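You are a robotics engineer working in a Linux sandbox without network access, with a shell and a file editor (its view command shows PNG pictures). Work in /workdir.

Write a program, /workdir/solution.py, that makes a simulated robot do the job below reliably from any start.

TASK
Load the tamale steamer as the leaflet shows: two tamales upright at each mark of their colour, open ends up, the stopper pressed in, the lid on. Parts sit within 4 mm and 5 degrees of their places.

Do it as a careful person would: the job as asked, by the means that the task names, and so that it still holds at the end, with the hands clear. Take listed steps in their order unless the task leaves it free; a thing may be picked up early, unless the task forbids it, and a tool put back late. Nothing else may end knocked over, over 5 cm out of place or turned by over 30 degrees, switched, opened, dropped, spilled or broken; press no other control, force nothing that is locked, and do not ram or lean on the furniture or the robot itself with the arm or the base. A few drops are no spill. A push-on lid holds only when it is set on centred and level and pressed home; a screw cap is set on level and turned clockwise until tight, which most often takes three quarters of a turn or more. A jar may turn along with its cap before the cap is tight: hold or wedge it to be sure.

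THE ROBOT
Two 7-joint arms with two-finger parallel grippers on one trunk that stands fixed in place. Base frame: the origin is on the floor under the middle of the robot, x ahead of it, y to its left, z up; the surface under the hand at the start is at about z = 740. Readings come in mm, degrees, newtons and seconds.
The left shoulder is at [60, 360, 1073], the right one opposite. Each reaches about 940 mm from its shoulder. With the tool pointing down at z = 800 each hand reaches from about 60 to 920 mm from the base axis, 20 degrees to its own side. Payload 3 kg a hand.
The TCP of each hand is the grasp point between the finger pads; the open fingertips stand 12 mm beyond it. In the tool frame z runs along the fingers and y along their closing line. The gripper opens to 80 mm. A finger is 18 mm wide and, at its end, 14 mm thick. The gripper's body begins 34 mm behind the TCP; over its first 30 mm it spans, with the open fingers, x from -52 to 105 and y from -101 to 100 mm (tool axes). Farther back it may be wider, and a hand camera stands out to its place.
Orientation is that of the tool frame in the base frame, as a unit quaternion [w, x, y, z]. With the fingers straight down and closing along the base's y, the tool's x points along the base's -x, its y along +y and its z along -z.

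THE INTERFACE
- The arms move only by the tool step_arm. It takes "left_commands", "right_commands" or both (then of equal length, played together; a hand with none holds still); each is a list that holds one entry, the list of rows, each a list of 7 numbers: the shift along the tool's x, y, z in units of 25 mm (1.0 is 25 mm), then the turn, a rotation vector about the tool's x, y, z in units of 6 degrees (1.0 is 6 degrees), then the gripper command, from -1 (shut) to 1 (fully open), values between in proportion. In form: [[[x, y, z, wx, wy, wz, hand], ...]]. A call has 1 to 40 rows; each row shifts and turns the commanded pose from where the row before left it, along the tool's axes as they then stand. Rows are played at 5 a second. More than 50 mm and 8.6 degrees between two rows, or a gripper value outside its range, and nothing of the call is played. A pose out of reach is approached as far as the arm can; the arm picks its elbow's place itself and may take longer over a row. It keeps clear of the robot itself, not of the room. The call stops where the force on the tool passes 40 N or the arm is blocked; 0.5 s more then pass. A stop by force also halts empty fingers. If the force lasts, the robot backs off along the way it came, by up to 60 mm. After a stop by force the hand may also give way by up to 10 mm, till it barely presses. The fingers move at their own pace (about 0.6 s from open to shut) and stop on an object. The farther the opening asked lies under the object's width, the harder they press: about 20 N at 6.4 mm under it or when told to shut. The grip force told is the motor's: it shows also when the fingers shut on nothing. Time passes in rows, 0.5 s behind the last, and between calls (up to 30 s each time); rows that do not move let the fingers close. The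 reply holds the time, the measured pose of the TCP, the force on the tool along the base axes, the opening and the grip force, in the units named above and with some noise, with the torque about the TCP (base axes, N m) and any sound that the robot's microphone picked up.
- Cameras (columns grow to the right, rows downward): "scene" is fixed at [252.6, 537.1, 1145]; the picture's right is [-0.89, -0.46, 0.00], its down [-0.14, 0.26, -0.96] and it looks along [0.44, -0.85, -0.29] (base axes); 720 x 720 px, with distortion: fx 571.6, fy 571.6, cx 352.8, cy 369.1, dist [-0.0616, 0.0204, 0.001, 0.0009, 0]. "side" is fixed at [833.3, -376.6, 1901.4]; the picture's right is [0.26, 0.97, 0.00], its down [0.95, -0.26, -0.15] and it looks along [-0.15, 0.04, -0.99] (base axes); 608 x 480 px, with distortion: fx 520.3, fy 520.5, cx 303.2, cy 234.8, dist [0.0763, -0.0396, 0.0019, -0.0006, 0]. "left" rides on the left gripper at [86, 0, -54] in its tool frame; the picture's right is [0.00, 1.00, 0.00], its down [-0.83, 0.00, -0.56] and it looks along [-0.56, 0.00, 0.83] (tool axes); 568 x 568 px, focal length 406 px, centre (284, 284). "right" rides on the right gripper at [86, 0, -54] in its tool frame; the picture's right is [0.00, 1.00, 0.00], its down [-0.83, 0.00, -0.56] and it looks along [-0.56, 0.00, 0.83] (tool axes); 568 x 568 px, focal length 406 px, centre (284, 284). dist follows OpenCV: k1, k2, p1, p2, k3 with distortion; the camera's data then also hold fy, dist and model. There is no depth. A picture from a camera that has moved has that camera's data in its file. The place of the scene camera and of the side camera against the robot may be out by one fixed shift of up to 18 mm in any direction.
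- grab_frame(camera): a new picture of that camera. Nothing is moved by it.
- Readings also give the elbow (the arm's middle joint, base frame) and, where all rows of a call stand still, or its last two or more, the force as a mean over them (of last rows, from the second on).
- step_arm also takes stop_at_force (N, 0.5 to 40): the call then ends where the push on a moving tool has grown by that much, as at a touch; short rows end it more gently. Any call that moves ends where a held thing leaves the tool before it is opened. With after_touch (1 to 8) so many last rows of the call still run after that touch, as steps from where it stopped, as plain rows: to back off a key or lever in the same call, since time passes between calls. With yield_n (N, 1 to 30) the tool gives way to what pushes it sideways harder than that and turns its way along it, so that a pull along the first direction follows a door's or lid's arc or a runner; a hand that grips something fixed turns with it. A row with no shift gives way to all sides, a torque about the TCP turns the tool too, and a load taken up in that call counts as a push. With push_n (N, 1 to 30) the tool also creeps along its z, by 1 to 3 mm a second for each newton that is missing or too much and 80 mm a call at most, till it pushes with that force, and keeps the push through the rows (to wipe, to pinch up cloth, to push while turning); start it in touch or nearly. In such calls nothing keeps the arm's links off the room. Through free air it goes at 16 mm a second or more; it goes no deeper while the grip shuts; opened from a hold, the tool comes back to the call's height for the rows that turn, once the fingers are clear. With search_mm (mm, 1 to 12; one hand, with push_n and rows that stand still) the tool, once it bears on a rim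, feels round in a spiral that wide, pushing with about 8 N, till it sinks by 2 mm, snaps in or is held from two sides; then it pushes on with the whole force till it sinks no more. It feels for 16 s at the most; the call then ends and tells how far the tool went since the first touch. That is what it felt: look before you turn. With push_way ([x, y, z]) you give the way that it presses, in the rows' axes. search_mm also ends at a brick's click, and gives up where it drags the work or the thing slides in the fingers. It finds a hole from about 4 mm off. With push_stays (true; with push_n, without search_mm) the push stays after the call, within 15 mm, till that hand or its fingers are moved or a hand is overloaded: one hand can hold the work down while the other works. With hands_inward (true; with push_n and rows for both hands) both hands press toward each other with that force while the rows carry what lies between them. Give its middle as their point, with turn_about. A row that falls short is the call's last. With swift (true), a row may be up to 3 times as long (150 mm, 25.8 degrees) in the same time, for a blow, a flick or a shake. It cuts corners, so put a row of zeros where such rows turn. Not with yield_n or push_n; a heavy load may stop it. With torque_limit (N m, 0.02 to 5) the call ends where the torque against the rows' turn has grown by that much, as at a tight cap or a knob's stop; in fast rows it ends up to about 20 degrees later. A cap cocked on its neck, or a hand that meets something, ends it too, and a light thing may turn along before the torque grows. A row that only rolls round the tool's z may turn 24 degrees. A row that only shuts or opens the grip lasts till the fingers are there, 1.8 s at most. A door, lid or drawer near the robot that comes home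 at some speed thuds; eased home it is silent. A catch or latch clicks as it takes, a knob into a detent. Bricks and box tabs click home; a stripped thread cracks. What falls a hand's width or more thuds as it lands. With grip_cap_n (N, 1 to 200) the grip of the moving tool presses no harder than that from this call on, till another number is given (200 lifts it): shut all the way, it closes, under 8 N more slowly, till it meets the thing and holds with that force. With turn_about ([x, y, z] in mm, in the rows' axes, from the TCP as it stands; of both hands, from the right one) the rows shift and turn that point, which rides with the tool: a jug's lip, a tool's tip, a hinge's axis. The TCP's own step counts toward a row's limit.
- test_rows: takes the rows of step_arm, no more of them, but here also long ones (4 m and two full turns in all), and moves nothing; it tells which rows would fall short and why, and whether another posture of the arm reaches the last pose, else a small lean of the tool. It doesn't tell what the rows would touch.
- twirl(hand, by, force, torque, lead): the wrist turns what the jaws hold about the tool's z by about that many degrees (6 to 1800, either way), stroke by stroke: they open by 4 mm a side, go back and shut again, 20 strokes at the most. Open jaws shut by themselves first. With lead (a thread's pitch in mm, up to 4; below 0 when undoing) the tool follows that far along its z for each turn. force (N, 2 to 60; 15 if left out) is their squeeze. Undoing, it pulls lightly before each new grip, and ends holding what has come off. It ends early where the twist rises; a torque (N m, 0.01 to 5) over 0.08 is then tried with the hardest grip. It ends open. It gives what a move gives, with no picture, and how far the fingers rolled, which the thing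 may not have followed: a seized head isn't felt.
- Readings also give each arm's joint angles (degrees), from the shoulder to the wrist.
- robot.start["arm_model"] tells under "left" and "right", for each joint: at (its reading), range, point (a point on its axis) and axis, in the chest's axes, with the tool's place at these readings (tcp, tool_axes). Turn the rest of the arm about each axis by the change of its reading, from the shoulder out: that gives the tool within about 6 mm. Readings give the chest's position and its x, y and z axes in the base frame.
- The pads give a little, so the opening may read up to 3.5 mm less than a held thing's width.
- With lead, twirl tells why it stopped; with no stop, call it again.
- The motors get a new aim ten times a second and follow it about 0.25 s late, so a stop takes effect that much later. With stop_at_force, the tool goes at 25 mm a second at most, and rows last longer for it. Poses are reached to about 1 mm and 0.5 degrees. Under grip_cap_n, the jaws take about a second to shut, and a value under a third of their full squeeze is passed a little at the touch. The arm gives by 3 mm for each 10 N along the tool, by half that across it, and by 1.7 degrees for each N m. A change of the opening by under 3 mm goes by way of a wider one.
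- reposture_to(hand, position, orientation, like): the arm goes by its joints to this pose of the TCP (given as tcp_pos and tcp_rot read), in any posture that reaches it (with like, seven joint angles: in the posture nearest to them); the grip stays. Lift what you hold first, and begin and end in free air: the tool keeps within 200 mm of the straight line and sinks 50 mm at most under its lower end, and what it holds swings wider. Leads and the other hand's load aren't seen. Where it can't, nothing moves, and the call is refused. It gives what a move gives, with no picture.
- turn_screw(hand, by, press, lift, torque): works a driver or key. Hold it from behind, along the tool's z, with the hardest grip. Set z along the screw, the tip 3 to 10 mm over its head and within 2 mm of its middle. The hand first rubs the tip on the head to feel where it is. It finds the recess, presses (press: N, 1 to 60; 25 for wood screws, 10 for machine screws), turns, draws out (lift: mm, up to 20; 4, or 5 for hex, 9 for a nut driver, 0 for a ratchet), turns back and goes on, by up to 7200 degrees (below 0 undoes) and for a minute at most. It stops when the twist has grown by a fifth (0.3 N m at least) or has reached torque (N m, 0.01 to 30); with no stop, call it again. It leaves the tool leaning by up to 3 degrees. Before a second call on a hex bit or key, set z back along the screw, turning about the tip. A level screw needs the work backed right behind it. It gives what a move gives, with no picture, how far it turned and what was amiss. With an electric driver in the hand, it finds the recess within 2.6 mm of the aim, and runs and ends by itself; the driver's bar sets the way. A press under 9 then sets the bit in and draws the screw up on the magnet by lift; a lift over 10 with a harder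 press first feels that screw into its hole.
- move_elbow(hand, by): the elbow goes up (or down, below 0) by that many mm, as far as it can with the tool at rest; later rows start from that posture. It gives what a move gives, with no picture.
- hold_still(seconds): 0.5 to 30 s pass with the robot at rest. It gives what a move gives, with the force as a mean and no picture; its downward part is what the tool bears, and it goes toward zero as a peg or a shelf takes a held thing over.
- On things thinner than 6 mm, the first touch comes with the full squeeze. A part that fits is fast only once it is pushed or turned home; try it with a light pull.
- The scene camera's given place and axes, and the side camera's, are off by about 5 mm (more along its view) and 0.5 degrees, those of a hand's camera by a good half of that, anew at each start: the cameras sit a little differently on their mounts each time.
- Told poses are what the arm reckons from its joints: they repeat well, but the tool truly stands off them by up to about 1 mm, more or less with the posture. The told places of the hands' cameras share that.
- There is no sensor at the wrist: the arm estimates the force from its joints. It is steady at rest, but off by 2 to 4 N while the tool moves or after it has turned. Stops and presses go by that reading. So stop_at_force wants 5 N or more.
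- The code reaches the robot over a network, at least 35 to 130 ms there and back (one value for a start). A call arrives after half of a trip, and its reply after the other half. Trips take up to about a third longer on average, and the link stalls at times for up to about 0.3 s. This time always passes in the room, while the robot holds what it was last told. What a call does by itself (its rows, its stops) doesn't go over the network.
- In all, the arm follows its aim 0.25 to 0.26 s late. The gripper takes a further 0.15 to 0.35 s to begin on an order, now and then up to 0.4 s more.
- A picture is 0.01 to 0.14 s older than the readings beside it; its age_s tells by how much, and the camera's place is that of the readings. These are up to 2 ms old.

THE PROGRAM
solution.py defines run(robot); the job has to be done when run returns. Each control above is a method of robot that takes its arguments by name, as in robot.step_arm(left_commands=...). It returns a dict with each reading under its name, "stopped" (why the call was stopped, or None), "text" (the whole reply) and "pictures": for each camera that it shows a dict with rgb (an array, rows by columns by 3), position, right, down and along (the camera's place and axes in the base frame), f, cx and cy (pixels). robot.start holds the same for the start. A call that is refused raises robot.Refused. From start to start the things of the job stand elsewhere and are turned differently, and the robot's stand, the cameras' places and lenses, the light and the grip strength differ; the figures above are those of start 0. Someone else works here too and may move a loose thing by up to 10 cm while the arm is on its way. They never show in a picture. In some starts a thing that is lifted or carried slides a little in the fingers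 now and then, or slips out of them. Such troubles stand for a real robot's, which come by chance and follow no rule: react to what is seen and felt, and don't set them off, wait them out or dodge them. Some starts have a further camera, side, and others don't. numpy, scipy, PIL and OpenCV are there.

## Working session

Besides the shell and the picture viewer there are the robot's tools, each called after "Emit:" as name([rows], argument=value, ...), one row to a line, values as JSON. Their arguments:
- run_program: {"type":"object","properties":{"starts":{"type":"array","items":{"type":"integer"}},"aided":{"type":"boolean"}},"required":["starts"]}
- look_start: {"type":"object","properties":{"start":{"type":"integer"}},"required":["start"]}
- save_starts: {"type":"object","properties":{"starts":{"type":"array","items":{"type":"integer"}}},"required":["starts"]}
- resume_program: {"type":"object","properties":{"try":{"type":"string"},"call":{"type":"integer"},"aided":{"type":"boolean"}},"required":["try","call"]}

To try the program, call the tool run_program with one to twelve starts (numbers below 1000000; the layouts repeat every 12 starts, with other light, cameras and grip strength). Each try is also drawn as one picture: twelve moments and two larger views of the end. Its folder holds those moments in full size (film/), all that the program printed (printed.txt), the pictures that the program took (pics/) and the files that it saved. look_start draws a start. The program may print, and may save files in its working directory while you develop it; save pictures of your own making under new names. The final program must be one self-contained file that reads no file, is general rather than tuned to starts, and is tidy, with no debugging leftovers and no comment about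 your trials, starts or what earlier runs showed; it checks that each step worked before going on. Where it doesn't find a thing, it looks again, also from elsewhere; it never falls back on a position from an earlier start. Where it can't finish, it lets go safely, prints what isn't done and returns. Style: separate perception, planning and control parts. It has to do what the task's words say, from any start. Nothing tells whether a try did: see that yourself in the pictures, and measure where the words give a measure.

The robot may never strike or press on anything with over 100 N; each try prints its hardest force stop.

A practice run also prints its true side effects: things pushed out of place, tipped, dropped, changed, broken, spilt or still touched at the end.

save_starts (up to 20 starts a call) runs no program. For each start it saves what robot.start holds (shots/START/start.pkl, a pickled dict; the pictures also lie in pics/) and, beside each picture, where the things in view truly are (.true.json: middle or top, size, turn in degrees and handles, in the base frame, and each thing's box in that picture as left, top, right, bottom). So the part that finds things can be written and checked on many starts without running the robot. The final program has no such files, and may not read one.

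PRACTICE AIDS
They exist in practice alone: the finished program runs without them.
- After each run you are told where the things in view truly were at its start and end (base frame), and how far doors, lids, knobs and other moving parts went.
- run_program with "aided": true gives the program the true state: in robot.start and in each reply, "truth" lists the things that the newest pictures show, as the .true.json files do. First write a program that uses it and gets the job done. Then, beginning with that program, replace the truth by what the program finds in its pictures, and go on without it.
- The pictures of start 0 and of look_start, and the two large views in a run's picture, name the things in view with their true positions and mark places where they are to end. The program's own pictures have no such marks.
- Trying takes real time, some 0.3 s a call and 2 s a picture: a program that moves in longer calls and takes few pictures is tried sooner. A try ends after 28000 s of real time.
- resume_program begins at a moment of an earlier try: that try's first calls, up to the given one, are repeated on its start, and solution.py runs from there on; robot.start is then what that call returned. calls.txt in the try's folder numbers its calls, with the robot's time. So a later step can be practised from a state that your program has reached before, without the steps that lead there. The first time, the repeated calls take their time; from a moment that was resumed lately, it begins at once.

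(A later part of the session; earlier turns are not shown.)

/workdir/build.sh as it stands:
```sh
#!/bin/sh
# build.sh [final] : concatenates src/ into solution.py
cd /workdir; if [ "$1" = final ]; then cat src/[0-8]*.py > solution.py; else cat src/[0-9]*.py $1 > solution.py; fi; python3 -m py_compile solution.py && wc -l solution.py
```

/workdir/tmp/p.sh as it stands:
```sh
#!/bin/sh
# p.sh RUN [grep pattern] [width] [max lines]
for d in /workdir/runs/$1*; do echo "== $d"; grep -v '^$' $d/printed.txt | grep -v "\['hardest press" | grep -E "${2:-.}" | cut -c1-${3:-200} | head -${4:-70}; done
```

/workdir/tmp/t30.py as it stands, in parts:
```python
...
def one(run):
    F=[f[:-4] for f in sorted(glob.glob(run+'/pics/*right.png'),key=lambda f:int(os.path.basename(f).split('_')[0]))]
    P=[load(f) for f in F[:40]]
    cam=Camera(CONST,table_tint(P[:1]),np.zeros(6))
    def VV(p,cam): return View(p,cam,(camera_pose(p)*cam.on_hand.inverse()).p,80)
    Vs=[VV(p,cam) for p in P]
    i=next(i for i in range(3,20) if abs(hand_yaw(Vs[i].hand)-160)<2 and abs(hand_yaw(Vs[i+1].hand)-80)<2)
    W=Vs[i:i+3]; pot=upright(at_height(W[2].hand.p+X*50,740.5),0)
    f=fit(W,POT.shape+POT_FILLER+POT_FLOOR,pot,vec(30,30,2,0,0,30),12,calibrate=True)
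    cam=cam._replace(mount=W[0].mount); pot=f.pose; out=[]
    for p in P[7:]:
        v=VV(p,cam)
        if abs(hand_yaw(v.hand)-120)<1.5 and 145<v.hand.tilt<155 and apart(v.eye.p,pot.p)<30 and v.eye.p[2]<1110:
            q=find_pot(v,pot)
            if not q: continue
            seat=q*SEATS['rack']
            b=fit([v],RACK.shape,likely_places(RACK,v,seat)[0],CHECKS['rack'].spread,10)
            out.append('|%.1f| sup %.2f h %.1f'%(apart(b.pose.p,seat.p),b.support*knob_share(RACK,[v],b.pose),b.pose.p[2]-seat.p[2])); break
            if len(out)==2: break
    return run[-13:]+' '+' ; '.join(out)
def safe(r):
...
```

```bash
cd /workdir && tmp/p.sh 050 'RACK|Loading|NUDGE|SHOVE|judge (wide|narr|ban)|!!|Error|felt' 110 22 | sed 's/whole.*share [0-9.]*//; s/sup .*//'
```

```text
== /workdir/runs/050_start301
Loading the rack: the fingers closed to 0 mm, not on the rack.
  [58 103] RACK False True  [[764.0, -241.0, 773.0]]
Loading the rack: it doesn't sit in its place.
  [100 188] SHOVE [ 0.8 -9.2 -0. ]
  [116 223] RACK False True  [[765.0, -249.0, 773.0]]
Loading the banana leaf tamale: the rack is still off centre.
  [127 243] NUDGE [ 0.3 15.1  0. ]
  [141 275] RACK True False  [[766.0, -239.0, 773.0]]
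  [174 336] judge wide d True [0.8 0.8 0.4] [ 0.   0.  -0.1] 
  [208 401] judge narrow True [-0.9  0.5  1.2] [0.  0.  0.1] 
  [230 438] judge banana True [-0.2  2.   0. ] [ 0.   0.  -1.2] 
== /workdir/runs/050_start304
  [41 78] RACK False True  [[765.0, -240.0, 773.0]]
Loading the rack: it doesn't sit in its place.
  [88 164] SHOVE [-1.  -6.9 -0. ]
  [103 198] RACK False True  [[764.0, -247.0, 773.0]]
Loading the banana leaf tamale: the rack is still off centre.
  [114 220] NUDGE [ 1.6 13.4  0. ]
  [130 253] RACK True False  [[765.0, -239.0, 773.0]]
  [162 312] judge wide d True [-0.9  0.6 -0.1] [0. 0. 0.] 
  [199 380] judge narrow True [-1.1  0.6  0.6] [ 0.  0. -0.] 
  [226 420] judge banana True [0.8 1.3 0. ] [ 0.   0.  -1.9] 
== /workdir/runs/050_start306
  [43 81] RACK False True  [[765.0, -240.0, 773.0]]
Loading the rack: it doesn't sit in its place.
  [94 173] SHOVE [-7.  -1.3 -0. ]
  [109 206] RACK False True  [[759.0, -242.0, 773.0]]
Loading the banana leaf tamale: the rack is still off centre.
  [119 228] NUDGE [11.9  4.1  0. ]
  [135 260] RACK True False  [[765.0, -239.0, 773.0]]
  [173 326] judge wide d True [-0.5 -0.4  0.3] [0. 0. 0.] 
  [209 393] judge narrow True [-0.9  0.3  1.3] [0.  0.  0.1] 
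  [234 432] judge banana True [0.4 0.9 0. ] [ 0.   0.  -0.8] 
== /workdir/runs/050_start6022
  [42 80] RACK False True  [[765.0, -239.0, 773.0]]
Loading the rack: it doesn't sit in its place.
  [84 161] SHOVE [-0.8 -7.8 -0. ]
  [99 194] RACK False True  [[765.0, -248.0, 773.0]]
Loading the banana leaf tamale: the rack is still off centre.
  [112 216] NUDGE [ 0.9 13.9  0. ]
  [127 248] RACK True False  [[765.0, -239.0, 773.0]]
  [161 311] judge wide d True [ 1.  -0.4  0.5] [0.  0.  0.1] 
  [198 379] judge narrow True [-0.8  0.6  1. ] [0. 0. 0.] 
  [226 421] judge banana True [-0.1  1.4  0. ] [ 0.   0.  -0.6] 
```

```bash
cd /workdir && ./build.sh final && cp solution.py tmp/good_051.py && rm -rf tmp/src_good_051 && cp -r src tmp/src_good_051 && awk 'length>110{print FILENAME": "FNR}' solution.py; grep -nE "open\(|pickle|truth|DEV|_say|start [0-9]" solution.py; grep -c "print(" solution.py; diff tmp/good_044.py solution.py | grep -c '^[<>]'
```

```text
2133 solution.py
3
80
```

Emit:
run_program(starts=[7200,7301,7402,7503,7604,7705,7806,7907,8008,8109,8210,8311])

```text
start 7200: the program ran to its end; ended at 1380 s after 711 calls; force stops 0; side effects: none; picture: runs/051_start7200/film.png
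truly, at the start (base frame, mm): steaming rack middle [652.0, -23.0, 769.0], turned -86.0 degrees; wide divider middle [744.0, 98.0, 788.0], turned 2.0 degrees; narrow divider middle [742.0, 146.0, 788.0], turned 2.0 degrees; banana leaf tamale middle [611.0, -501.0, 760.0], turned -107.0 degrees; banana leaf tamale middle [711.0, -613.0, 760.0], turned -111.0 degrees; corn husk tamale middle [589.0, -568.0, 760.0], turned -108.0 degrees; corn husk tamale middle [543.0, -700.0, 760.0], turned -110.0 degrees; banana leaf tamale middle [566.0, -632.0, 760.0], turned -107.0 degrees; banana leaf tamale middle [666.0, -743.0, 760.0], turned -111.0 degrees; corn husk tamale middle [734.0, -545.0, 760.0], turned -108.0 degrees; corn husk tamale middle [688.0, -677.0, 760.0], turned -110.0 degrees; steamer lid middle [897.0, -59.0, 766.0], turned -92.0 degrees; filler stopper middle [481.0, -144.0, 754.0], turned 4.0 degrees; tamale tray middle [638.0, -622.0, 746.0], turned -109.0 degrees; steamer pot middle [747.0, -290.0, 820.0], turned -90.0 degrees; divider holder middle [743.0, 122.0, 751.0], turned 2.0 degrees
truly, at the end (base frame, mm): wide divider middle [767.0, -288.0, 816.0], turned -90.0 degrees; narrow divider middle [768.0, -289.0, 816.0], turned -180.0 degrees; banana leaf tamale middle [708.0, -265.0, 828.0], turned 136.0 degrees; banana leaf tamale middle [824.0, -314.0, 828.0], turned 135.0 degrees; corn husk tamale middle [791.0, -231.0, 828.0], turned 44.0 degrees; corn husk tamale middle [742.0, -347.0, 828.0], turned 45.0 degrees; banana leaf tamale middle [742.0, -231.0, 828.0], turned 135.0 degrees; banana leaf tamale middle [791.0, -347.0, 828.0], turned 136.0 degrees; corn husk tamale middle [824.0, -264.0, 828.0], turned 45.0 degrees; corn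 husk tamale middle [709.0, -314.0, 828.0], turned 45.0 degrees; steamer lid middle [767.0, -289.0, 918.0], turned -52.0 degrees; filler stopper middle [641.0, -289.0, 792.0], turned -76.0 degrees; crank nut middle [545.0, 330.0, 748.0], turned -90.0 degrees; mill crank middle [547.0, 443.0, 777.0], turned -87.0 degrees; bearing bush middle [610.0, 445.0, 751.0], turned -90.0 degrees; corn hopper middle [650.0, 320.0, 767.0], turned -90.0 degrees
Loading the banana leaf tamale: it slipped out of the right hand.
Loading the corn husk tamale: it slipped out of the right hand.
Loading the corn husk tamale: it slipped out of the right hand.
Loading the corn husk tamale: it slipped out of the right hand.
Loading the corn husk tamale: it slipped out of the right hand.
Loading the lid: it slipped out of the right hand.
The steamer is loaded.

start 7301: the program ran to its end; ended at 1375 s after 721 calls; force stops 0; side effects: none; picture: runs/051_start7301/film.png
truly, at the start (base frame, mm): steaming rack middle [538.0, 71.0, 769.0], turned 43.0 degrees; wide divider middle [785.0, 145.0, 788.0], turned -1.0 degrees; narrow divider middle [786.0, 193.0, 788.0], turned -1.0 degrees; banana leaf tamale middle [611.0, -485.0, 760.0], turned -85.0 degrees; banana leaf tamale middle [745.0, -552.0, 760.0], turned -89.0 degrees; corn husk tamale middle [615.0, -555.0, 760.0], turned -86.0 degrees; corn husk tamale middle [621.0, -694.0, 760.0], turned -88.0 degrees; banana leaf tamale middle [618.0, -623.0, 760.0], turned -85.0 degrees; banana leaf tamale middle [751.0, -689.0, 760.0], turned -89.0 degrees; corn husk tamale middle [741.0, -480.0, 760.0], turned -86.0 degrees; corn husk tamale middle [748.0, -620.0, 760.0], turned -88.0 degrees; steamer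 lid middle [881.0, -14.0, 766.0], turned -92.0 degrees; filler stopper middle [545.0, -223.0, 754.0], turned 56.0 degrees; cone strainer middle [160.0, -645.0, 765.0], turned -180.0 degrees; steamer pot middle [747.0, -240.0, 820.0], turned -90.0 degrees; tamale tray middle [680.0, -587.0, 746.0], turned -87.0 degrees
truly, at the end (base frame, mm): steaming rack middle [765.0, -240.0, 773.0], turned 49.0 degrees; wide divider middle [765.0, -240.0, 816.0], turned -90.0 degrees; narrow divider middle [765.0, -240.0, 816.0], turned 180.0 degrees; banana leaf tamale middle [708.0, -214.0, 828.0], turned 135.0 degrees; banana leaf tamale middle [741.0, -181.0, 828.0], turned 135.0 degrees; corn husk tamale middle [823.0, -215.0, 828.0], turned -135.0 degrees; corn husk tamale middle [708.0, -265.0, 828.0], turned 44.0 degrees; banana leaf tamale middle [823.0, -265.0, 828.0], turned 135.0 degrees; banana leaf tamale middle [791.0, -298.0, 828.0], turned 135.0 degrees; corn husk tamale middle [790.0, -182.0, 828.0], turned 44.0 degrees; corn husk tamale middle [741.0, -299.0, 828.0], turned 45.0 degrees; steamer lid middle [766.0, -240.0, 918.0], turned -116.0 degrees; filler stopper middle [640.0, -240.0, 792.0], turned -25.0 degrees; crank nut middle [545.0, 380.0, 748.0], turned -90.0 degrees; mill crank middle [547.0, 493.0, 777.0], turned -87.0 degrees; corn hopper middle [650.0, 370.0, 767.0], turned -90.0 degrees
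Loading the corn husk tamale: it slipped out of the right hand.
Loading the corn husk tamale: it slipped out of the right hand.
Loading the corn husk tamale: it slipped out of the right hand.
Loading the corn husk tamale: the fingers closed to 0 mm, not on the corn husk tamale.
The steamer is loaded.

start 7402: the program ran to its end; ended at 1332 s after 698 calls; force stops 0; side effects: none; picture: runs/051_start7402/film.png
truly, at the start (base frame, mm): steaming rack middle [434.0, -112.0, 769.0], turned -22.0 degrees; wide divider middle [789.0, 161.0, 788.0], turned 25.0 degrees; narrow divider middle [769.0, 205.0, 788.0], turned 25.0 degrees; banana leaf tamale middle [610.0, -431.0, 760.0], turned -87.0 degrees; banana leaf tamale middle [741.0, -502.0, 760.0], turned -91.0 degrees; corn husk tamale middle [611.0, -501.0, 760.0], turned -88.0 degrees; corn husk tamale middle [613.0, -641.0, 760.0], turned -90.0 degrees; banana leaf tamale middle [612.0, -569.0, 760.0], turned -87.0 degrees; banana leaf tamale middle [743.0, -640.0, 760.0], turned -91.0 degrees; corn husk tamale middle [740.0, -430.0, 760.0], turned -88.0 degrees; corn husk tamale middle [742.0, -570.0, 760.0], turned -90.0 degrees; steamer lid middle [861.0, -11.0, 766.0], turned -86.0 degrees; filler stopper middle [586.0, -175.0, 754.0], turned 82.0 degrees; tamale tray middle [676.0, -536.0, 746.0], turned -89.0 degrees; cone strainer middle [160.0, -645.0, 765.0], turned -180.0 degrees
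truly, at the end (base frame, mm): steaming rack middle [763.0, -243.0, 773.0], turned -16.0 degrees; wide divider middle [765.0, -240.0, 816.0], turned -90.0 degrees; narrow divider middle [765.0, -241.0, 816.0], turned 180.0 degrees; banana leaf tamale middle [708.0, -216.0, 828.0], turned 135.0 degrees; banana leaf tamale middle [741.0, -183.0, 828.0], turned 135.0 degrees; corn husk tamale middle [824.0, -216.0, 828.0], turned 45.0 degrees; corn husk tamale middle [708.0, -264.0, 828.0], turned 45.0 degrees; banana leaf tamale middle [823.0, -264.0, 828.0], turned 135.0 degrees; banana leaf tamale middle [790.0, -298.0, 828.0], turned 135.0 degrees; corn husk tamale middle [790.0, -182.0, 828.0], turned 45.0 degrees; corn husk tamale middle [741.0, -298.0, 828.0], turned 45.0 degrees; steamer lid middle [766.0, -240.0, 918.0], turned -89.0 degrees; filler stopper middle [639.0, -240.0, 792.0], turned 42.0 degrees; crank nut middle [545.0, 380.0, 748.0], turned -90.0 degrees; mill crank middle [547.0, 493.0, 777.0], turned -87.0 degrees; corn hopper middle [650.0, 370.0, 767.0], turned -90.0 degrees
Loading the banana leaf tamale: it slipped out of the right hand.
Loading the corn husk tamale: it slipped out of the right hand.
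Loading the corn husk tamale: it slipped out of the right hand.
The steamer is loaded.

start 7503: the program ran to its end; ended at 1239 s after 642 calls; force stops 0; side effects: none; picture: runs/051_start7503/film.png
truly, at the start (base frame, mm): steaming rack middle [656.0, 22.0, 769.0], turned -88.0 degrees; wide divider middle [696.0, 153.0, 788.0], turned -3.0 degrees; narrow divider middle [699.0, 201.0, 788.0], turned -3.0 degrees; banana leaf tamale middle [609.0, -452.0, 760.0], turned -100.0 degrees; banana leaf tamale middle [721.0, -551.0, 760.0], turned -104.0 degrees; corn husk tamale middle [595.0, -521.0, 760.0], turned -101.0 degrees; corn husk tamale middle [566.0, -657.0, 760.0], turned -103.0 degrees; banana leaf tamale middle [581.0, -587.0, 760.0], turned -100.0 degrees; banana leaf tamale middle [693.0, -686.0, 760.0], turned -104.0 degrees; corn husk tamale middle [736.0, -480.0, 760.0], turned -101.0 degrees; corn husk tamale middle [707.0, -617.0, 760.0], turned -103.0 degrees; steamer lid middle [872.0, -5.0, 766.0], turned -95.0 degrees; filler stopper middle [515.0, -203.0, 754.0], turned -104.0 degrees; steamer pot middle [747.0, -240.0, 820.0], turned -90.0 degrees; divider holder middle [697.0, 177.0, 751.0], turned -3.0 degrees; cone strainer middle [160.0, -645.0, 765.0], turned -180.0 degrees
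truly, at the end (base frame, mm): steaming rack middle [765.0, -239.0, 773.0], turned -78.0 degrees; wide divider middle [767.0, -240.0, 816.0], turned -90.0 degrees; narrow divider middle [768.0, -240.0, 816.0], turned -180.0 degrees; banana leaf tamale middle [708.0, -214.0, 828.0], turned 136.0 degrees; banana leaf tamale middle [825.0, -264.0, 828.0], turned 136.0 degrees; corn husk tamale middle [791.0, -181.0, 828.0], turned 45.0 degrees; corn husk tamale middle [709.0, -265.0, 828.0], turned 46.0 degrees; banana leaf tamale middle [741.0, -181.0, 828.0], turned 136.0 degrees; banana leaf tamale middle [791.0, -297.0, 828.0], turned 135.0 degrees; corn husk tamale middle [825.0, -216.0, 828.0], turned 45.0 degrees; corn husk tamale middle [742.0, -298.0, 828.0], turned 46.0 degrees; steamer lid middle [766.0, -240.0, 918.0], turned -97.0 degrees; filler stopper middle [641.0, -240.0, 792.0], turned 176.0 degrees; crank nut middle [545.0, 380.0, 748.0], turned -90.0 degrees; corn hopper middle [650.0, 370.0, 767.0], turned -90.0 degrees
The steamer is loaded.

start 7604: the program ran to its end; ended at 1219 s after 643 calls; force stops 0; side effects: none; picture: runs/051_start7604/film.png
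truly, at the start (base frame, mm): steaming rack middle [655.0, -5.0, 769.0], turned -90.0 degrees; wide divider middle [678.0, 140.0, 788.0], turned 14.0 degrees; narrow divider middle [666.0, 186.0, 788.0], turned 14.0 degrees; banana leaf tamale middle [568.0, -472.0, 760.0], turned -76.0 degrees; banana leaf tamale middle [710.0, -517.0, 760.0], turned -80.0 degrees; corn husk tamale middle [582.0, -541.0, 760.0], turned -77.0 degrees; corn husk tamale middle [610.0, -678.0, 760.0], turned -79.0 degrees; banana leaf tamale middle [596.0, -607.0, 760.0], turned -76.0 degrees; banana leaf tamale middle [738.0, -652.0, 760.0], turned -80.0 degrees; corn husk tamale middle [696.0, -447.0, 760.0], turned -77.0 degrees; corn husk tamale middle [724.0, -584.0, 760.0], turned -79.0 degrees; steamer lid middle [870.0, -16.0, 766.0], turned -89.0 degrees; filler stopper middle [516.0, -189.0, 754.0], turned 64.0 degrees; juice funnel middle [150.0, -795.0, 771.0], turned -180.0 degrees; cone strainer middle [160.0, -645.0, 765.0], turned -180.0 degrees; steamer pot middle [747.0, -240.0, 820.0], turned -90.0 degrees
truly, at the end (base frame, mm): steaming rack middle [766.0, -239.0, 773.0], turned -80.0 degrees; wide divider middle [766.0, -239.0, 816.0], turned -90.0 degrees; narrow divider middle [765.0, -239.0, 816.0], turned 180.0 degrees; banana leaf tamale middle [708.0, -214.0, 828.0], turned 135.0 degrees; banana leaf tamale middle [741.0, -181.0, 828.0], turned 135.0 degrees; corn husk tamale middle [825.0, -214.0, 828.0], turned 44.0 degrees; corn husk tamale middle [708.0, -264.0, 828.0], turned 43.0 degrees; banana leaf tamale middle [824.0, -263.0, 828.0], turned 136.0 degrees; banana leaf tamale middle [790.0, -297.0, 828.0], turned 135.0 degrees; corn husk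 tamale middle [791.0, -182.0, 828.0], turned 46.0 degrees; corn husk tamale middle [742.0, -296.0, 828.0], turned 44.0 degrees; steamer lid middle [765.0, -239.0, 918.0], turned -96.0 degrees; filler stopper middle [640.0, -239.0, 792.0], turned -16.0 degrees; crank nut middle [545.0, 380.0, 748.0], turned -90.0 degrees; corn hopper middle [650.0, 370.0, 767.0], turned -90.0 degrees
Loading the rack: the fingers closed to 0 mm, not on the rack.
The steamer is loaded.

start 7705: the program ran to its end; ended at 1359 s after 715 calls; force stops 0; side effects: none; picture: runs/051_start7705/film.png
truly, at the start (base frame, mm): steaming rack middle [504.0, -83.0, 769.0], turned 167.0 degrees; wide divider middle [804.0, 154.0, 788.0], turned 12.0 degrees; narrow divider middle [794.0, 201.0, 788.0], turned 12.0 degrees; banana leaf tamale middle [616.0, -446.0, 760.0], turned -104.0 degrees; banana leaf tamale middle [721.0, -552.0, 760.0], turned -108.0 degrees; corn husk tamale middle [597.0, -513.0, 760.0], turned -105.0 degrees; corn husk tamale middle [559.0, -648.0, 760.0], turned -107.0 degrees; banana leaf tamale middle [578.0, -579.0, 760.0], turned -104.0 degrees; banana leaf tamale middle [684.0, -684.0, 760.0], turned -108.0 degrees; corn husk tamale middle [741.0, -483.0, 760.0], turned -105.0 degrees; corn husk tamale middle [703.0, -617.0, 760.0], turned -107.0 degrees; steamer lid middle [872.0, -7.0, 766.0], turned -93.0 degrees; filler stopper middle [476.0, -312.0, 754.0], turned 87.0 degrees; tamale tray middle [649.0, -565.0, 746.0], turned -106.0 degrees; cone strainer middle [160.0, -645.0, 765.0], turned -180.0 degrees
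truly, at the end (base frame, mm): steaming rack middle [765.0, -240.0, 773.0], turned -179.0 degrees; wide divider middle [765.0, -239.0, 816.0], turned -90.0 degrees; narrow divider middle [765.0, -239.0, 816.0], turned -180.0 degrees; banana leaf tamale middle [707.0, -216.0, 828.0], turned 135.0 degrees; banana leaf tamale middle [824.0, -264.0, 828.0], turned 137.0 degrees; corn husk tamale middle [790.0, -182.0, 828.0], turned 45.0 degrees; corn husk tamale middle [742.0, -298.0, 828.0], turned 45.0 degrees; banana leaf tamale middle [741.0, -183.0, 828.0], turned 135.0 degrees; banana leaf tamale middle [790.0, -297.0, 828.0], turned 135.0 degrees; corn husk tamale middle [824.0, -214.0, 828.0], turned 45.0 degrees; corn husk tamale middle [709.0, -264.0, 828.0], turned -135.0 degrees; steamer lid middle [765.0, -239.0, 918.0], turned -121.0 degrees; filler stopper middle [640.0, -240.0, 792.0], turned 27.0 degrees; crank nut middle [545.0, 380.0, 748.0], turned -90.0 degrees; mill crank middle [547.0, 493.0, 777.0], turned -87.0 degrees; corn hopper middle [650.0, 370.0, 767.0], turned -90.0 degrees
Loading the corn husk tamale: it slipped out of the right hand.
Loading the corn husk tamale: the fingers met something on their way down.
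Loading the corn husk tamale: it slipped out of the right hand.
Loading the corn husk tamale: it slipped out of the right hand.
Loading the corn husk tamale: it slipped out of the right hand.
Loading the corn husk tamale: it slipped out of the right hand.
The steamer is loaded.

start 7806: the program ran to its end; ended at 1290 s after 674 calls; force stops 0; side effects: none; picture: runs/051_start7806/film.png
truly, at the start (base frame, mm): steaming rack middle [441.0, -23.0, 769.0], turned 9.0 degrees; wide divider middle [777.0, 141.0, 788.0], turned -5.0 degrees; narrow divider middle [781.0, 189.0, 788.0], turned -5.0 degrees; banana leaf tamale middle [621.0, -455.0, 760.0], turned -115.0 degrees; banana leaf tamale middle [704.0, -579.0, 760.0], turned -119.0 degrees; corn husk tamale middle [589.0, -517.0, 760.0], turned -116.0 degrees; corn husk tamale middle [526.0, -642.0, 760.0], turned -118.0 degrees; banana leaf tamale middle [559.0, -578.0, 760.0], turned -115.0 degrees; banana leaf tamale middle [642.0, -702.0, 760.0], turned -119.0 degrees; corn husk tamale middle [737.0, -515.0, 760.0], turned -116.0 degrees; corn husk tamale middle [673.0, -639.0, 760.0], turned -118.0 degrees; steamer lid middle [833.0, 1.0, 766.0], turned -88.0 degrees; filler stopper middle [548.0, -209.0, 754.0], turned 165.0 degrees; cone strainer middle [160.0, -645.0, 765.0], turned -180.0 degrees
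truly, at the end (base frame, mm): steaming rack middle [764.0, -240.0, 773.0], turned 18.0 degrees; wide divider middle [765.0, -240.0, 816.0], turned -90.0 degrees; narrow divider middle [765.0, -240.0, 816.0], turned -180.0 degrees; banana leaf tamale middle [707.0, -215.0, 828.0], turned 135.0 degrees; banana leaf tamale middle [824.0, -266.0, 828.0], turned 136.0 degrees; corn husk tamale middle [790.0, -181.0, 828.0], turned 45.0 degrees; corn husk tamale middle [741.0, -298.0, 828.0], turned 45.0 degrees; banana leaf tamale middle [740.0, -182.0, 828.0], turned 135.0 degrees; banana leaf tamale middle [789.0, -298.0, 828.0], turned 136.0 degrees; corn husk tamale middle [823.0, -216.0, 828.0], turned 45.0 degrees; corn husk tamale middle [708.0, -265.0, 828.0], turned 45.0 degrees; steamer lid middle [765.0, -241.0, 918.0], turned -112.0 degrees; filler stopper middle [639.0, -240.0, 792.0], turned -178.0 degrees; crank nut middle [545.0, 380.0, 748.0], turned -90.0 degrees; mill crank middle [547.0, 493.0, 777.0], turned -87.0 degrees; corn hopper middle [650.0, 370.0, 767.0], turned -90.0 degrees
Loading the stopper: the fingers closed to 0 mm, not on the stopper.
Loading the rack: it slipped out of the right hand.
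Loading the corn husk tamale: it slipped out of the right hand.
The steamer is loaded.

start 7907: the program ran to its end; ended at 1281 s after 693 calls; force stops 0; side effects: none; picture: runs/051_start7907/film.png
truly, at the start (base frame, mm): steaming rack middle [655.0, -5.0, 769.0], turned -90.0 degrees; wide divider middle [742.0, 133.0, 788.0], turned 8.0 degrees; narrow divider middle [735.0, 180.0, 788.0], turned 8.0 degrees; banana leaf tamale middle [622.0, -456.0, 760.0], turned -94.0 degrees; banana leaf tamale middle [744.0, -541.0, 760.0], turned -98.0 degrees; corn husk tamale middle [615.0, -525.0, 760.0], turned -95.0 degrees; corn husk tamale middle [601.0, -664.0, 760.0], turned -97.0 degrees; banana leaf tamale middle [609.0, -593.0, 760.0], turned -94.0 degrees; banana leaf tamale middle [731.0, -678.0, 760.0], turned -98.0 degrees; corn husk tamale middle [752.0, -469.0, 760.0], turned -95.0 degrees; corn husk tamale middle [738.0, -609.0, 760.0], turned -97.0 degrees; steamer lid middle [875.0, -20.0, 766.0], turned -90.0 degrees; filler stopper middle [457.0, -172.0, 754.0], turned 35.0 degrees; steamer pot middle [747.0, -240.0, 820.0], turned -90.0 degrees; divider holder middle [738.0, 157.0, 751.0], turned 8.0 degrees; tamale tray middle [675.0, -567.0, 746.0], turned -96.0 degrees
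truly, at the end (base frame, mm): steaming rack middle [765.0, -240.0, 773.0], turned -81.0 degrees; wide divider middle [766.0, -240.0, 816.0], turned -90.0 degrees; narrow divider middle [766.0, -240.0, 816.0], turned -180.0 degrees; banana leaf tamale middle [707.0, -216.0, 828.0], turned 136.0 degrees; banana leaf tamale middle [742.0, -182.0, 828.0], turned 136.0 degrees; corn husk tamale middle [791.0, -182.0, 828.0], turned 44.0 degrees; corn husk tamale middle [708.0, -264.0, 828.0], turned 45.0 degrees; banana leaf tamale middle [825.0, -264.0, 828.0], turned 136.0 degrees; banana leaf tamale middle [791.0, -299.0, 828.0], turned 136.0 degrees; corn husk tamale middle [824.0, -215.0, 828.0], turned 44.0 degrees; corn husk tamale middle [742.0, -298.0, 828.0], turned 45.0 degrees; steamer lid middle [766.0, -240.0, 918.0], turned -88.0 degrees; filler stopper middle [640.0, -240.0, 792.0], turned -45.0 degrees; crank nut middle [545.0, 380.0, 748.0], turned -90.0 degrees; mill crank middle [547.0, 493.0, 777.0], turned -87.0 degrees; corn hopper middle [650.0, 370.0, 767.0], turned -90.0 degrees
Loading the rack: it slipped out of the right hand.
Loading the corn husk tamale: it slipped out of the right hand.
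Loading the corn husk tamale: it slipped out of the right hand.
The steamer is loaded.

start 8008: the program ran to its end; ended at 1216 s after 650 calls; force stops 0; side effects: none; picture: runs/051_start8008/film.png
truly, at the start (base frame, mm): steaming rack middle [655.0, -5.0, 769.0], turned -90.0 degrees; wide divider middle [708.0, 138.0, 788.0], turned 16.0 degrees; narrow divider middle [695.0, 185.0, 788.0], turned 16.0 degrees; banana leaf tamale middle [595.0, -448.0, 760.0], turned -103.0 degrees; banana leaf tamale middle [702.0, -552.0, 760.0], turned -107.0 degrees; corn husk tamale middle [577.0, -516.0, 760.0], turned -104.0 degrees; corn husk tamale middle [542.0, -651.0, 760.0], turned -106.0 degrees; banana leaf tamale middle [560.0, -582.0, 760.0], turned -103.0 degrees; banana leaf tamale middle [667.0, -685.0, 760.0], turned -107.0 degrees; corn husk tamale middle [721.0, -482.0, 760.0], turned -104.0 degrees; corn husk tamale middle [685.0, -618.0, 760.0], turned -106.0 degrees; steamer lid middle [891.0, -18.0, 766.0], turned -89.0 degrees; filler stopper middle [584.0, -160.0, 754.0], turned 157.0 degrees; tamale tray middle [630.0, -566.0, 746.0], turned -105.0 degrees
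truly, at the end (base frame, mm): steaming rack middle [764.0, -239.0, 773.0], turned -80.0 degrees; wide divider middle [765.0, -237.0, 816.0], turned -90.0 degrees; narrow divider middle [766.0, -238.0, 816.0], turned -180.0 degrees; banana leaf tamale middle [707.0, -213.0, 828.0], turned 136.0 degrees; banana leaf tamale middle [823.0, -262.0, 828.0], turned 135.0 degrees; corn husk tamale middle [789.0, -179.0, 828.0], turned 46.0 degrees; corn husk tamale middle [707.0, -263.0, 828.0], turned 45.0 degrees; banana leaf tamale middle [740.0, -180.0, 828.0], turned 135.0 degrees; banana leaf tamale middle [789.0, -296.0, 828.0], turned 135.0 degrees; corn husk tamale middle [823.0, -213.0, 828.0], turned 45.0 degrees; corn husk tamale middle [741.0, -296.0, 828.0], turned 46.0 degrees; steamer lid middle [765.0, -238.0, 918.0], turned -90.0 degrees; filler stopper middle [639.0, -238.0, 792.0], turned 158.0 degrees; crank nut middle [545.0, 380.0, 748.0], turned -90.0 degrees; mill crank middle [547.0, 493.0, 777.0], turned -87.0 degrees; corn hopper middle [650.0, 370.0, 767.0], turned -90.0 degrees
Loading the corn husk tamale: it slipped out of the right hand.
The steamer is loaded.

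start 8109: the program ran to its end; ended at 1296 s after 683 calls; force stops 0; side effects: none; picture: runs/051_start8109/film.png
truly, at the start (base frame, mm): steaming rack middle [396.0, -89.0, 769.0], turned -1.0 degrees; wide divider middle [818.0, 134.0, 788.0], turned 9.0 degrees; narrow divider middle [811.0, 181.0, 788.0], turned 9.0 degrees; banana leaf tamale middle [613.0, -451.0, 760.0], turned -102.0 degrees; banana leaf tamale middle [721.0, -552.0, 760.0], turned -106.0 degrees; corn husk tamale middle [596.0, -518.0, 760.0], turned -103.0 degrees; corn husk tamale middle [562.0, -654.0, 760.0], turned -105.0 degrees; banana leaf tamale middle [580.0, -584.0, 760.0], turned -102.0 degrees; banana leaf tamale middle [688.0, -686.0, 760.0], turned -106.0 degrees; corn husk tamale middle [739.0, -483.0, 760.0], turned -103.0 degrees; corn husk tamale middle [705.0, -618.0, 760.0], turned -105.0 degrees; steamer lid middle [875.0, -20.0, 766.0], turned -90.0 degrees; filler stopper middle [589.0, -360.0, 754.0], turned 59.0 degrees; steamer pot middle [747.0, -240.0, 820.0], turned -90.0 degrees; divider holder middle [814.0, 157.0, 751.0], turned 9.0 degrees; cone strainer middle [160.0, -645.0, 765.0], turned -180.0 degrees
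truly, at the end (base frame, mm): steaming rack middle [766.0, -241.0, 773.0], turned 10.0 degrees; wide divider middle [766.0, -239.0, 816.0], turned -90.0 degrees; narrow divider middle [766.0, -240.0, 816.0], turned 180.0 degrees; banana leaf tamale middle [709.0, -215.0, 828.0], turned 135.0 degrees; banana leaf tamale middle [824.0, -264.0, 828.0], turned 135.0 degrees; corn husk tamale middle [791.0, -182.0, 828.0], turned 44.0 degrees; corn husk tamale middle [708.0, -263.0, 828.0], turned 44.0 degrees; banana leaf tamale middle [742.0, -182.0, 828.0], turned 134.0 degrees; banana leaf tamale middle [791.0, -297.0, 828.0], turned 135.0 degrees; corn husk tamale middle [824.0, -216.0, 828.0], turned 45.0 degrees; corn husk tamale middle [741.0, -298.0, 828.0], turned 45.0 degrees; steamer lid middle [766.0, -239.0, 918.0], turned -97.0 degrees; filler stopper middle [640.0, -239.0, 792.0], turned 114.0 degrees; crank nut middle [545.0, 380.0, 748.0], turned -90.0 degrees; mill crank middle [547.0, 493.0, 777.0], turned -87.0 degrees; corn hopper middle [650.0, 370.0, 767.0], turned -90.0 degrees
The steamer is loaded.

start 8210: the program ran to its end; ended at 1315 s after 667 calls; force stops 0; side effects: none; picture: runs/051_start8210/film.png
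truly, at the start (base frame, mm): steaming rack middle [459.0, -214.0, 769.0], turned 179.0 degrees; wide divider middle [617.0, 116.0, 788.0], turned -36.0 degrees; narrow divider middle [645.0, 155.0, 788.0], turned -36.0 degrees; banana leaf tamale middle [539.0, -436.0, 760.0], turned -92.0 degrees; banana leaf tamale middle [663.0, -518.0, 760.0], turned -96.0 degrees; corn husk tamale middle [534.0, -506.0, 760.0], turned -93.0 degrees; corn husk tamale middle [524.0, -645.0, 760.0], turned -95.0 degrees; banana leaf tamale middle [529.0, -574.0, 760.0], turned -92.0 degrees; banana leaf tamale middle [653.0, -656.0, 760.0], turned -96.0 degrees; corn husk tamale middle [669.0, -446.0, 760.0], turned -93.0 degrees; corn husk tamale middle [659.0, -586.0, 760.0], turned -95.0 degrees; steamer lid middle [852.0, -1.0, 766.0], turned -89.0 degrees; filler stopper middle [551.0, -51.0, 754.0], turned 46.0 degrees; divider holder middle [631.0, 136.0, 751.0], turned -36.0 degrees; steamer pot middle [747.0, -240.0, 820.0], turned -90.0 degrees; cone strainer middle [160.0, -645.0, 765.0], turned -180.0 degrees
truly, at the end (base frame, mm): steaming rack middle [764.0, -239.0, 773.0], turned -170.0 degrees; wide divider middle [765.0, -239.0, 816.0], turned -90.0 degrees; narrow divider middle [766.0, -239.0, 816.0], turned 180.0 degrees; banana leaf tamale middle [708.0, -215.0, 828.0], turned 135.0 degrees; banana leaf tamale middle [742.0, -181.0, 828.0], turned 135.0 degrees; corn husk tamale middle [824.0, -214.0, 828.0], turned 44.0 degrees; corn husk tamale middle [708.0, -264.0, 828.0], turned 44.0 degrees; banana leaf tamale middle [825.0, -264.0, 828.0], turned 135.0 degrees; banana leaf tamale middle [790.0, -297.0, 828.0], turned 135.0 degrees; corn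 husk tamale middle [791.0, -182.0, 828.0], turned 44.0 degrees; corn husk tamale middle [743.0, -298.0, 828.0], turned 44.0 degrees; steamer lid middle [766.0, -241.0, 918.0], turned -113.0 degrees; filler stopper middle [640.0, -239.0, 792.0], turned 26.0 degrees; corn hopper middle [650.0, 370.0, 767.0], turned -90.0 degrees; tamale tray middle [595.0, -546.0, 746.0], turned -94.0 degrees
Loading the banana leaf tamale: it slipped out of the right hand.
Loading the banana leaf tamale: it slipped out of the right hand.
Loading the corn husk tamale: it slipped out of the right hand.
The steamer is loaded.

start 8311: the program ran to its end; ended at 1237 s after 651 calls; force stops 0; side effects: none; picture: runs/051_start8311/film.png
truly, at the start (base frame, mm): steaming rack middle [655.0, -5.0, 769.0], turned -90.0 degrees; wide divider middle [660.0, 131.0, 788.0], turned 12.0 degrees; narrow divider middle [650.0, 178.0, 788.0], turned 12.0 degrees; banana leaf tamale middle [574.0, -448.0, 760.0], turned -82.0 degrees; banana leaf tamale middle [710.0, -507.0, 760.0], turned -86.0 degrees; corn husk tamale middle [581.0, -517.0, 760.0], turned -83.0 degrees; corn husk tamale middle [594.0, -657.0, 760.0], turned -85.0 degrees; banana leaf tamale middle [587.0, -585.0, 760.0], turned -82.0 degrees; banana leaf tamale middle [724.0, -645.0, 760.0], turned -86.0 degrees; corn husk tamale middle [703.0, -436.0, 760.0], turned -83.0 degrees; corn husk tamale middle [717.0, -575.0, 760.0], turned -85.0 degrees; steamer lid middle [878.0, 7.0, 766.0], turned -88.0 degrees; filler stopper middle [525.0, -73.0, 754.0], turned -61.0 degrees; juice funnel middle [150.0, -795.0, 771.0], turned -180.0 degrees; cone strainer middle [160.0, -645.0, 765.0],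 turned -180.0 degrees; divider holder middle [655.0, 154.0, 751.0], turned 12.0 degrees
truly, at the end (base frame, mm): steaming rack middle [765.0, -240.0, 773.0], turned -80.0 degrees; wide divider middle [765.0, -240.0, 816.0], turned -90.0 degrees; narrow divider middle [765.0, -240.0, 816.0], turned -180.0 degrees; banana leaf tamale middle [707.0, -216.0, 828.0], turned 136.0 degrees; banana leaf tamale middle [741.0, -182.0, 828.0], turned 135.0 degrees; corn husk tamale middle [822.0, -215.0, 828.0], turned 45.0 degrees; corn husk tamale middle [707.0, -265.0, 828.0], turned 45.0 degrees; banana leaf tamale middle [823.0, -263.0, 828.0], turned 135.0 degrees; banana leaf tamale middle [789.0, -298.0, 828.0], turned 136.0 degrees; corn husk tamale middle [791.0, -182.0, 828.0], turned 45.0 degrees; corn husk tamale middle [741.0, -298.0, 828.0], turned 46.0 degrees; steamer lid middle [766.0, -240.0, 918.0], turned -117.0 degrees; filler stopper middle [639.0, -240.0, 792.0], turned -160.0 degrees; corn hopper middle [650.0, 370.0, 767.0], turned -90.0 degrees
The steamer is loaded.
```

```bash
cd /workdir && tmp/p.sh 051 . 120 25; cd tmp; python3 t30.py 051 | paste - - -
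```

```text
== /workdir/runs/051_start7200
Loading the banana leaf tamale: it slipped out of the right hand.
Loading the corn husk tamale: it slipped out of the right hand.
Loading the corn husk tamale: it slipped out of the right hand.
Loading the corn husk tamale: it slipped out of the right hand.
Loading the corn husk tamale: it slipped out of the right hand.
Loading the lid: it slipped out of the right hand.
The steamer is loaded.
== /workdir/runs/051_start7301
Loading the corn husk tamale: it slipped out of the right hand.
Loading the corn husk tamale: it slipped out of the right hand.
Loading the corn husk tamale: it slipped out of the right hand.
Loading the corn husk tamale: the fingers closed to 0 mm, not on the corn husk tamale.
The steamer is loaded.
== /workdir/runs/051_start7402
Loading the banana leaf tamale: it slipped out of the right hand.
Loading the corn husk tamale: it slipped out of the right hand.
Loading the corn husk tamale: it slipped out of the right hand.
The steamer is loaded.
== /workdir/runs/051_start7503
The steamer is loaded.
== /workdir/runs/051_start7604
Loading the rack: the fingers closed to 0 mm, not on the rack.
The steamer is loaded.
== /workdir/runs/051_start7705
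Loading the corn husk tamale: it slipped out of the right hand.
Loading the corn husk tamale: the fingers met something on their way down.
Loading the corn husk tamale: it slipped out of the right hand.
Loading the corn husk tamale: it slipped out of the right hand.
Loading the corn husk tamale: it slipped out of the right hand.
Loading the corn husk tamale: it slipped out of the right hand.
The steamer is loaded.
== /workdir/runs/051_start7806
Loading the stopper: the fingers closed to 0 mm, not on the stopper.
Loading the rack: it slipped out of the right hand.
Loading the corn husk tamale: it slipped out of the right hand.
The steamer is loaded.
== /workdir/runs/051_start7907
Loading the rack: it slipped out of the right hand.
Loading the corn husk tamale: it slipped out of the right hand.
Loading the corn husk tamale: it slipped out of the right hand.
The steamer is loaded.
== /workdir/runs/051_start8008
Loading the corn husk tamale: it slipped out of the right hand.
The steamer is loaded.
== /workdir/runs/051_start8109
The steamer is loaded.
== /workdir/runs/051_start8210
Loading the banana leaf tamale: it slipped out of the right hand.
Loading the banana leaf tamale: it slipped out of the right hand.
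Loading the corn husk tamale: it slipped out of the right hand.
The steamer is loaded.
== /workdir/runs/051_start8311
The steamer is loaded.
051_start7200 |2.5| sup 0.80 h -0.6	051_start7301 |0.8| sup 0.86 h 6.6	051_start7402 |3.1| sup 0.89 h -0.9
051_start7503 |1.7| sup 0.86 h -0.3	051_start7604 |0.2| sup 0.82 h 6.4	051_start7705 |0.3| sup 0.75 h 8.1
051_start7806 |1.4| sup 0.64 h 4.3	051_start7907 |1.3| sup 0.52 h 4.4	051_start8008 |1.7| sup 0.89 h -0.2
051_start8109 |1.3| sup 0.76 h 1.8	051_start8210 |1.8| sup 0.93 h -0.6	051_start8311 |0.3| sup 0.80 h 6.8
```

```bash
cd /workdir/tmp && sed -e 's/F\[:40\]/F/' -e "s/seat.p\[2\])); break/seat.p[2])); cv2.imwrite('last_%s.png'%run[-4:],v.rgb[10:480,50:520,::-1])/" -e '/len(out)==2/d' -e "s/' ; '.join(out)/' '.join(o.split()[0] for o in out)/" t30.py > t34.py && python3 t34.py 051_start7200 051_start7402 && python3 - <<'E'
import cv2,numpy as np
f=cv2.imread('../runs/051_start7402/film.png')[600:1000,120:520]
cv2.imwrite('m.png',np.hstack([cv2.resize(i,(380,380)) for i in (cv2.imread('last_7200.png'),cv2.imread('last_7402.png'),f)]))
E
cd .. && cmp solution.py runs/051_start8311/solution.py && echo "final file is the one that ran"; cat runs/051*/printed.txt | grep slipped | sort | uniq -c; grep -l slipped runs/051*/printed.txt | wc -l
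```

```text
051_start7200 |2.5| |2.5| |2.4| |2.4| |2.4| |2.4| |2.4| |2.4| |2.5| |2.4| |2.5|
051_start7402 |3.1| |3.1| |3.1| |3.1| |3.1| |3.0| |3.1| |3.1| |3.0| |3.1| |3.0| |3.1|
final file is the one that ran
      4 Loading the banana leaf tamale: it slipped out of the right hand.
     19 Loading the corn husk tamale: it slipped out of the right hand.
      1 Loading the lid: it slipped out of the right hand.
      2 Loading the rack: it slipped out of the right hand.
8[ WARN:0@5.271] global loadsave.cpp:1063 imwrite_ Unsupported depth image for selected encoder is fallbacked to CV_8U.
[ WARN:0@5.596] global loadsave.cpp:1063 imwrite_ Unsupported depth image for selected encoder is fallbacked to CV_8U.
```

View /workdir/tmp/m.png

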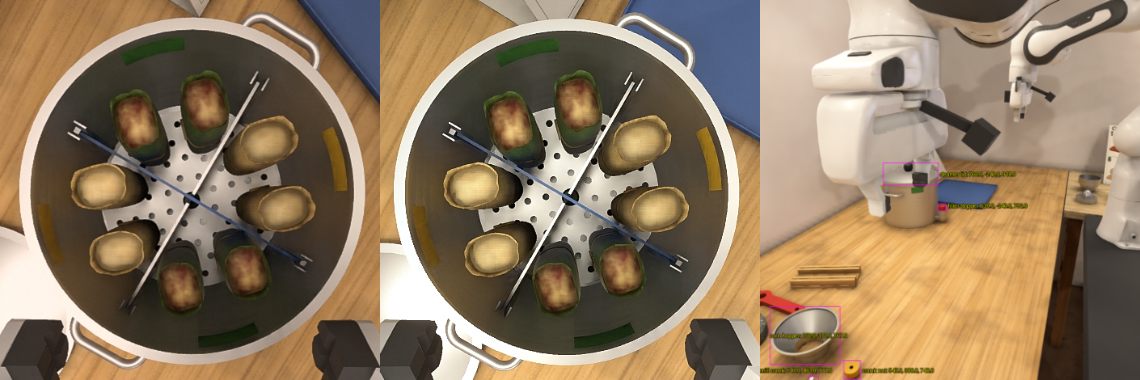

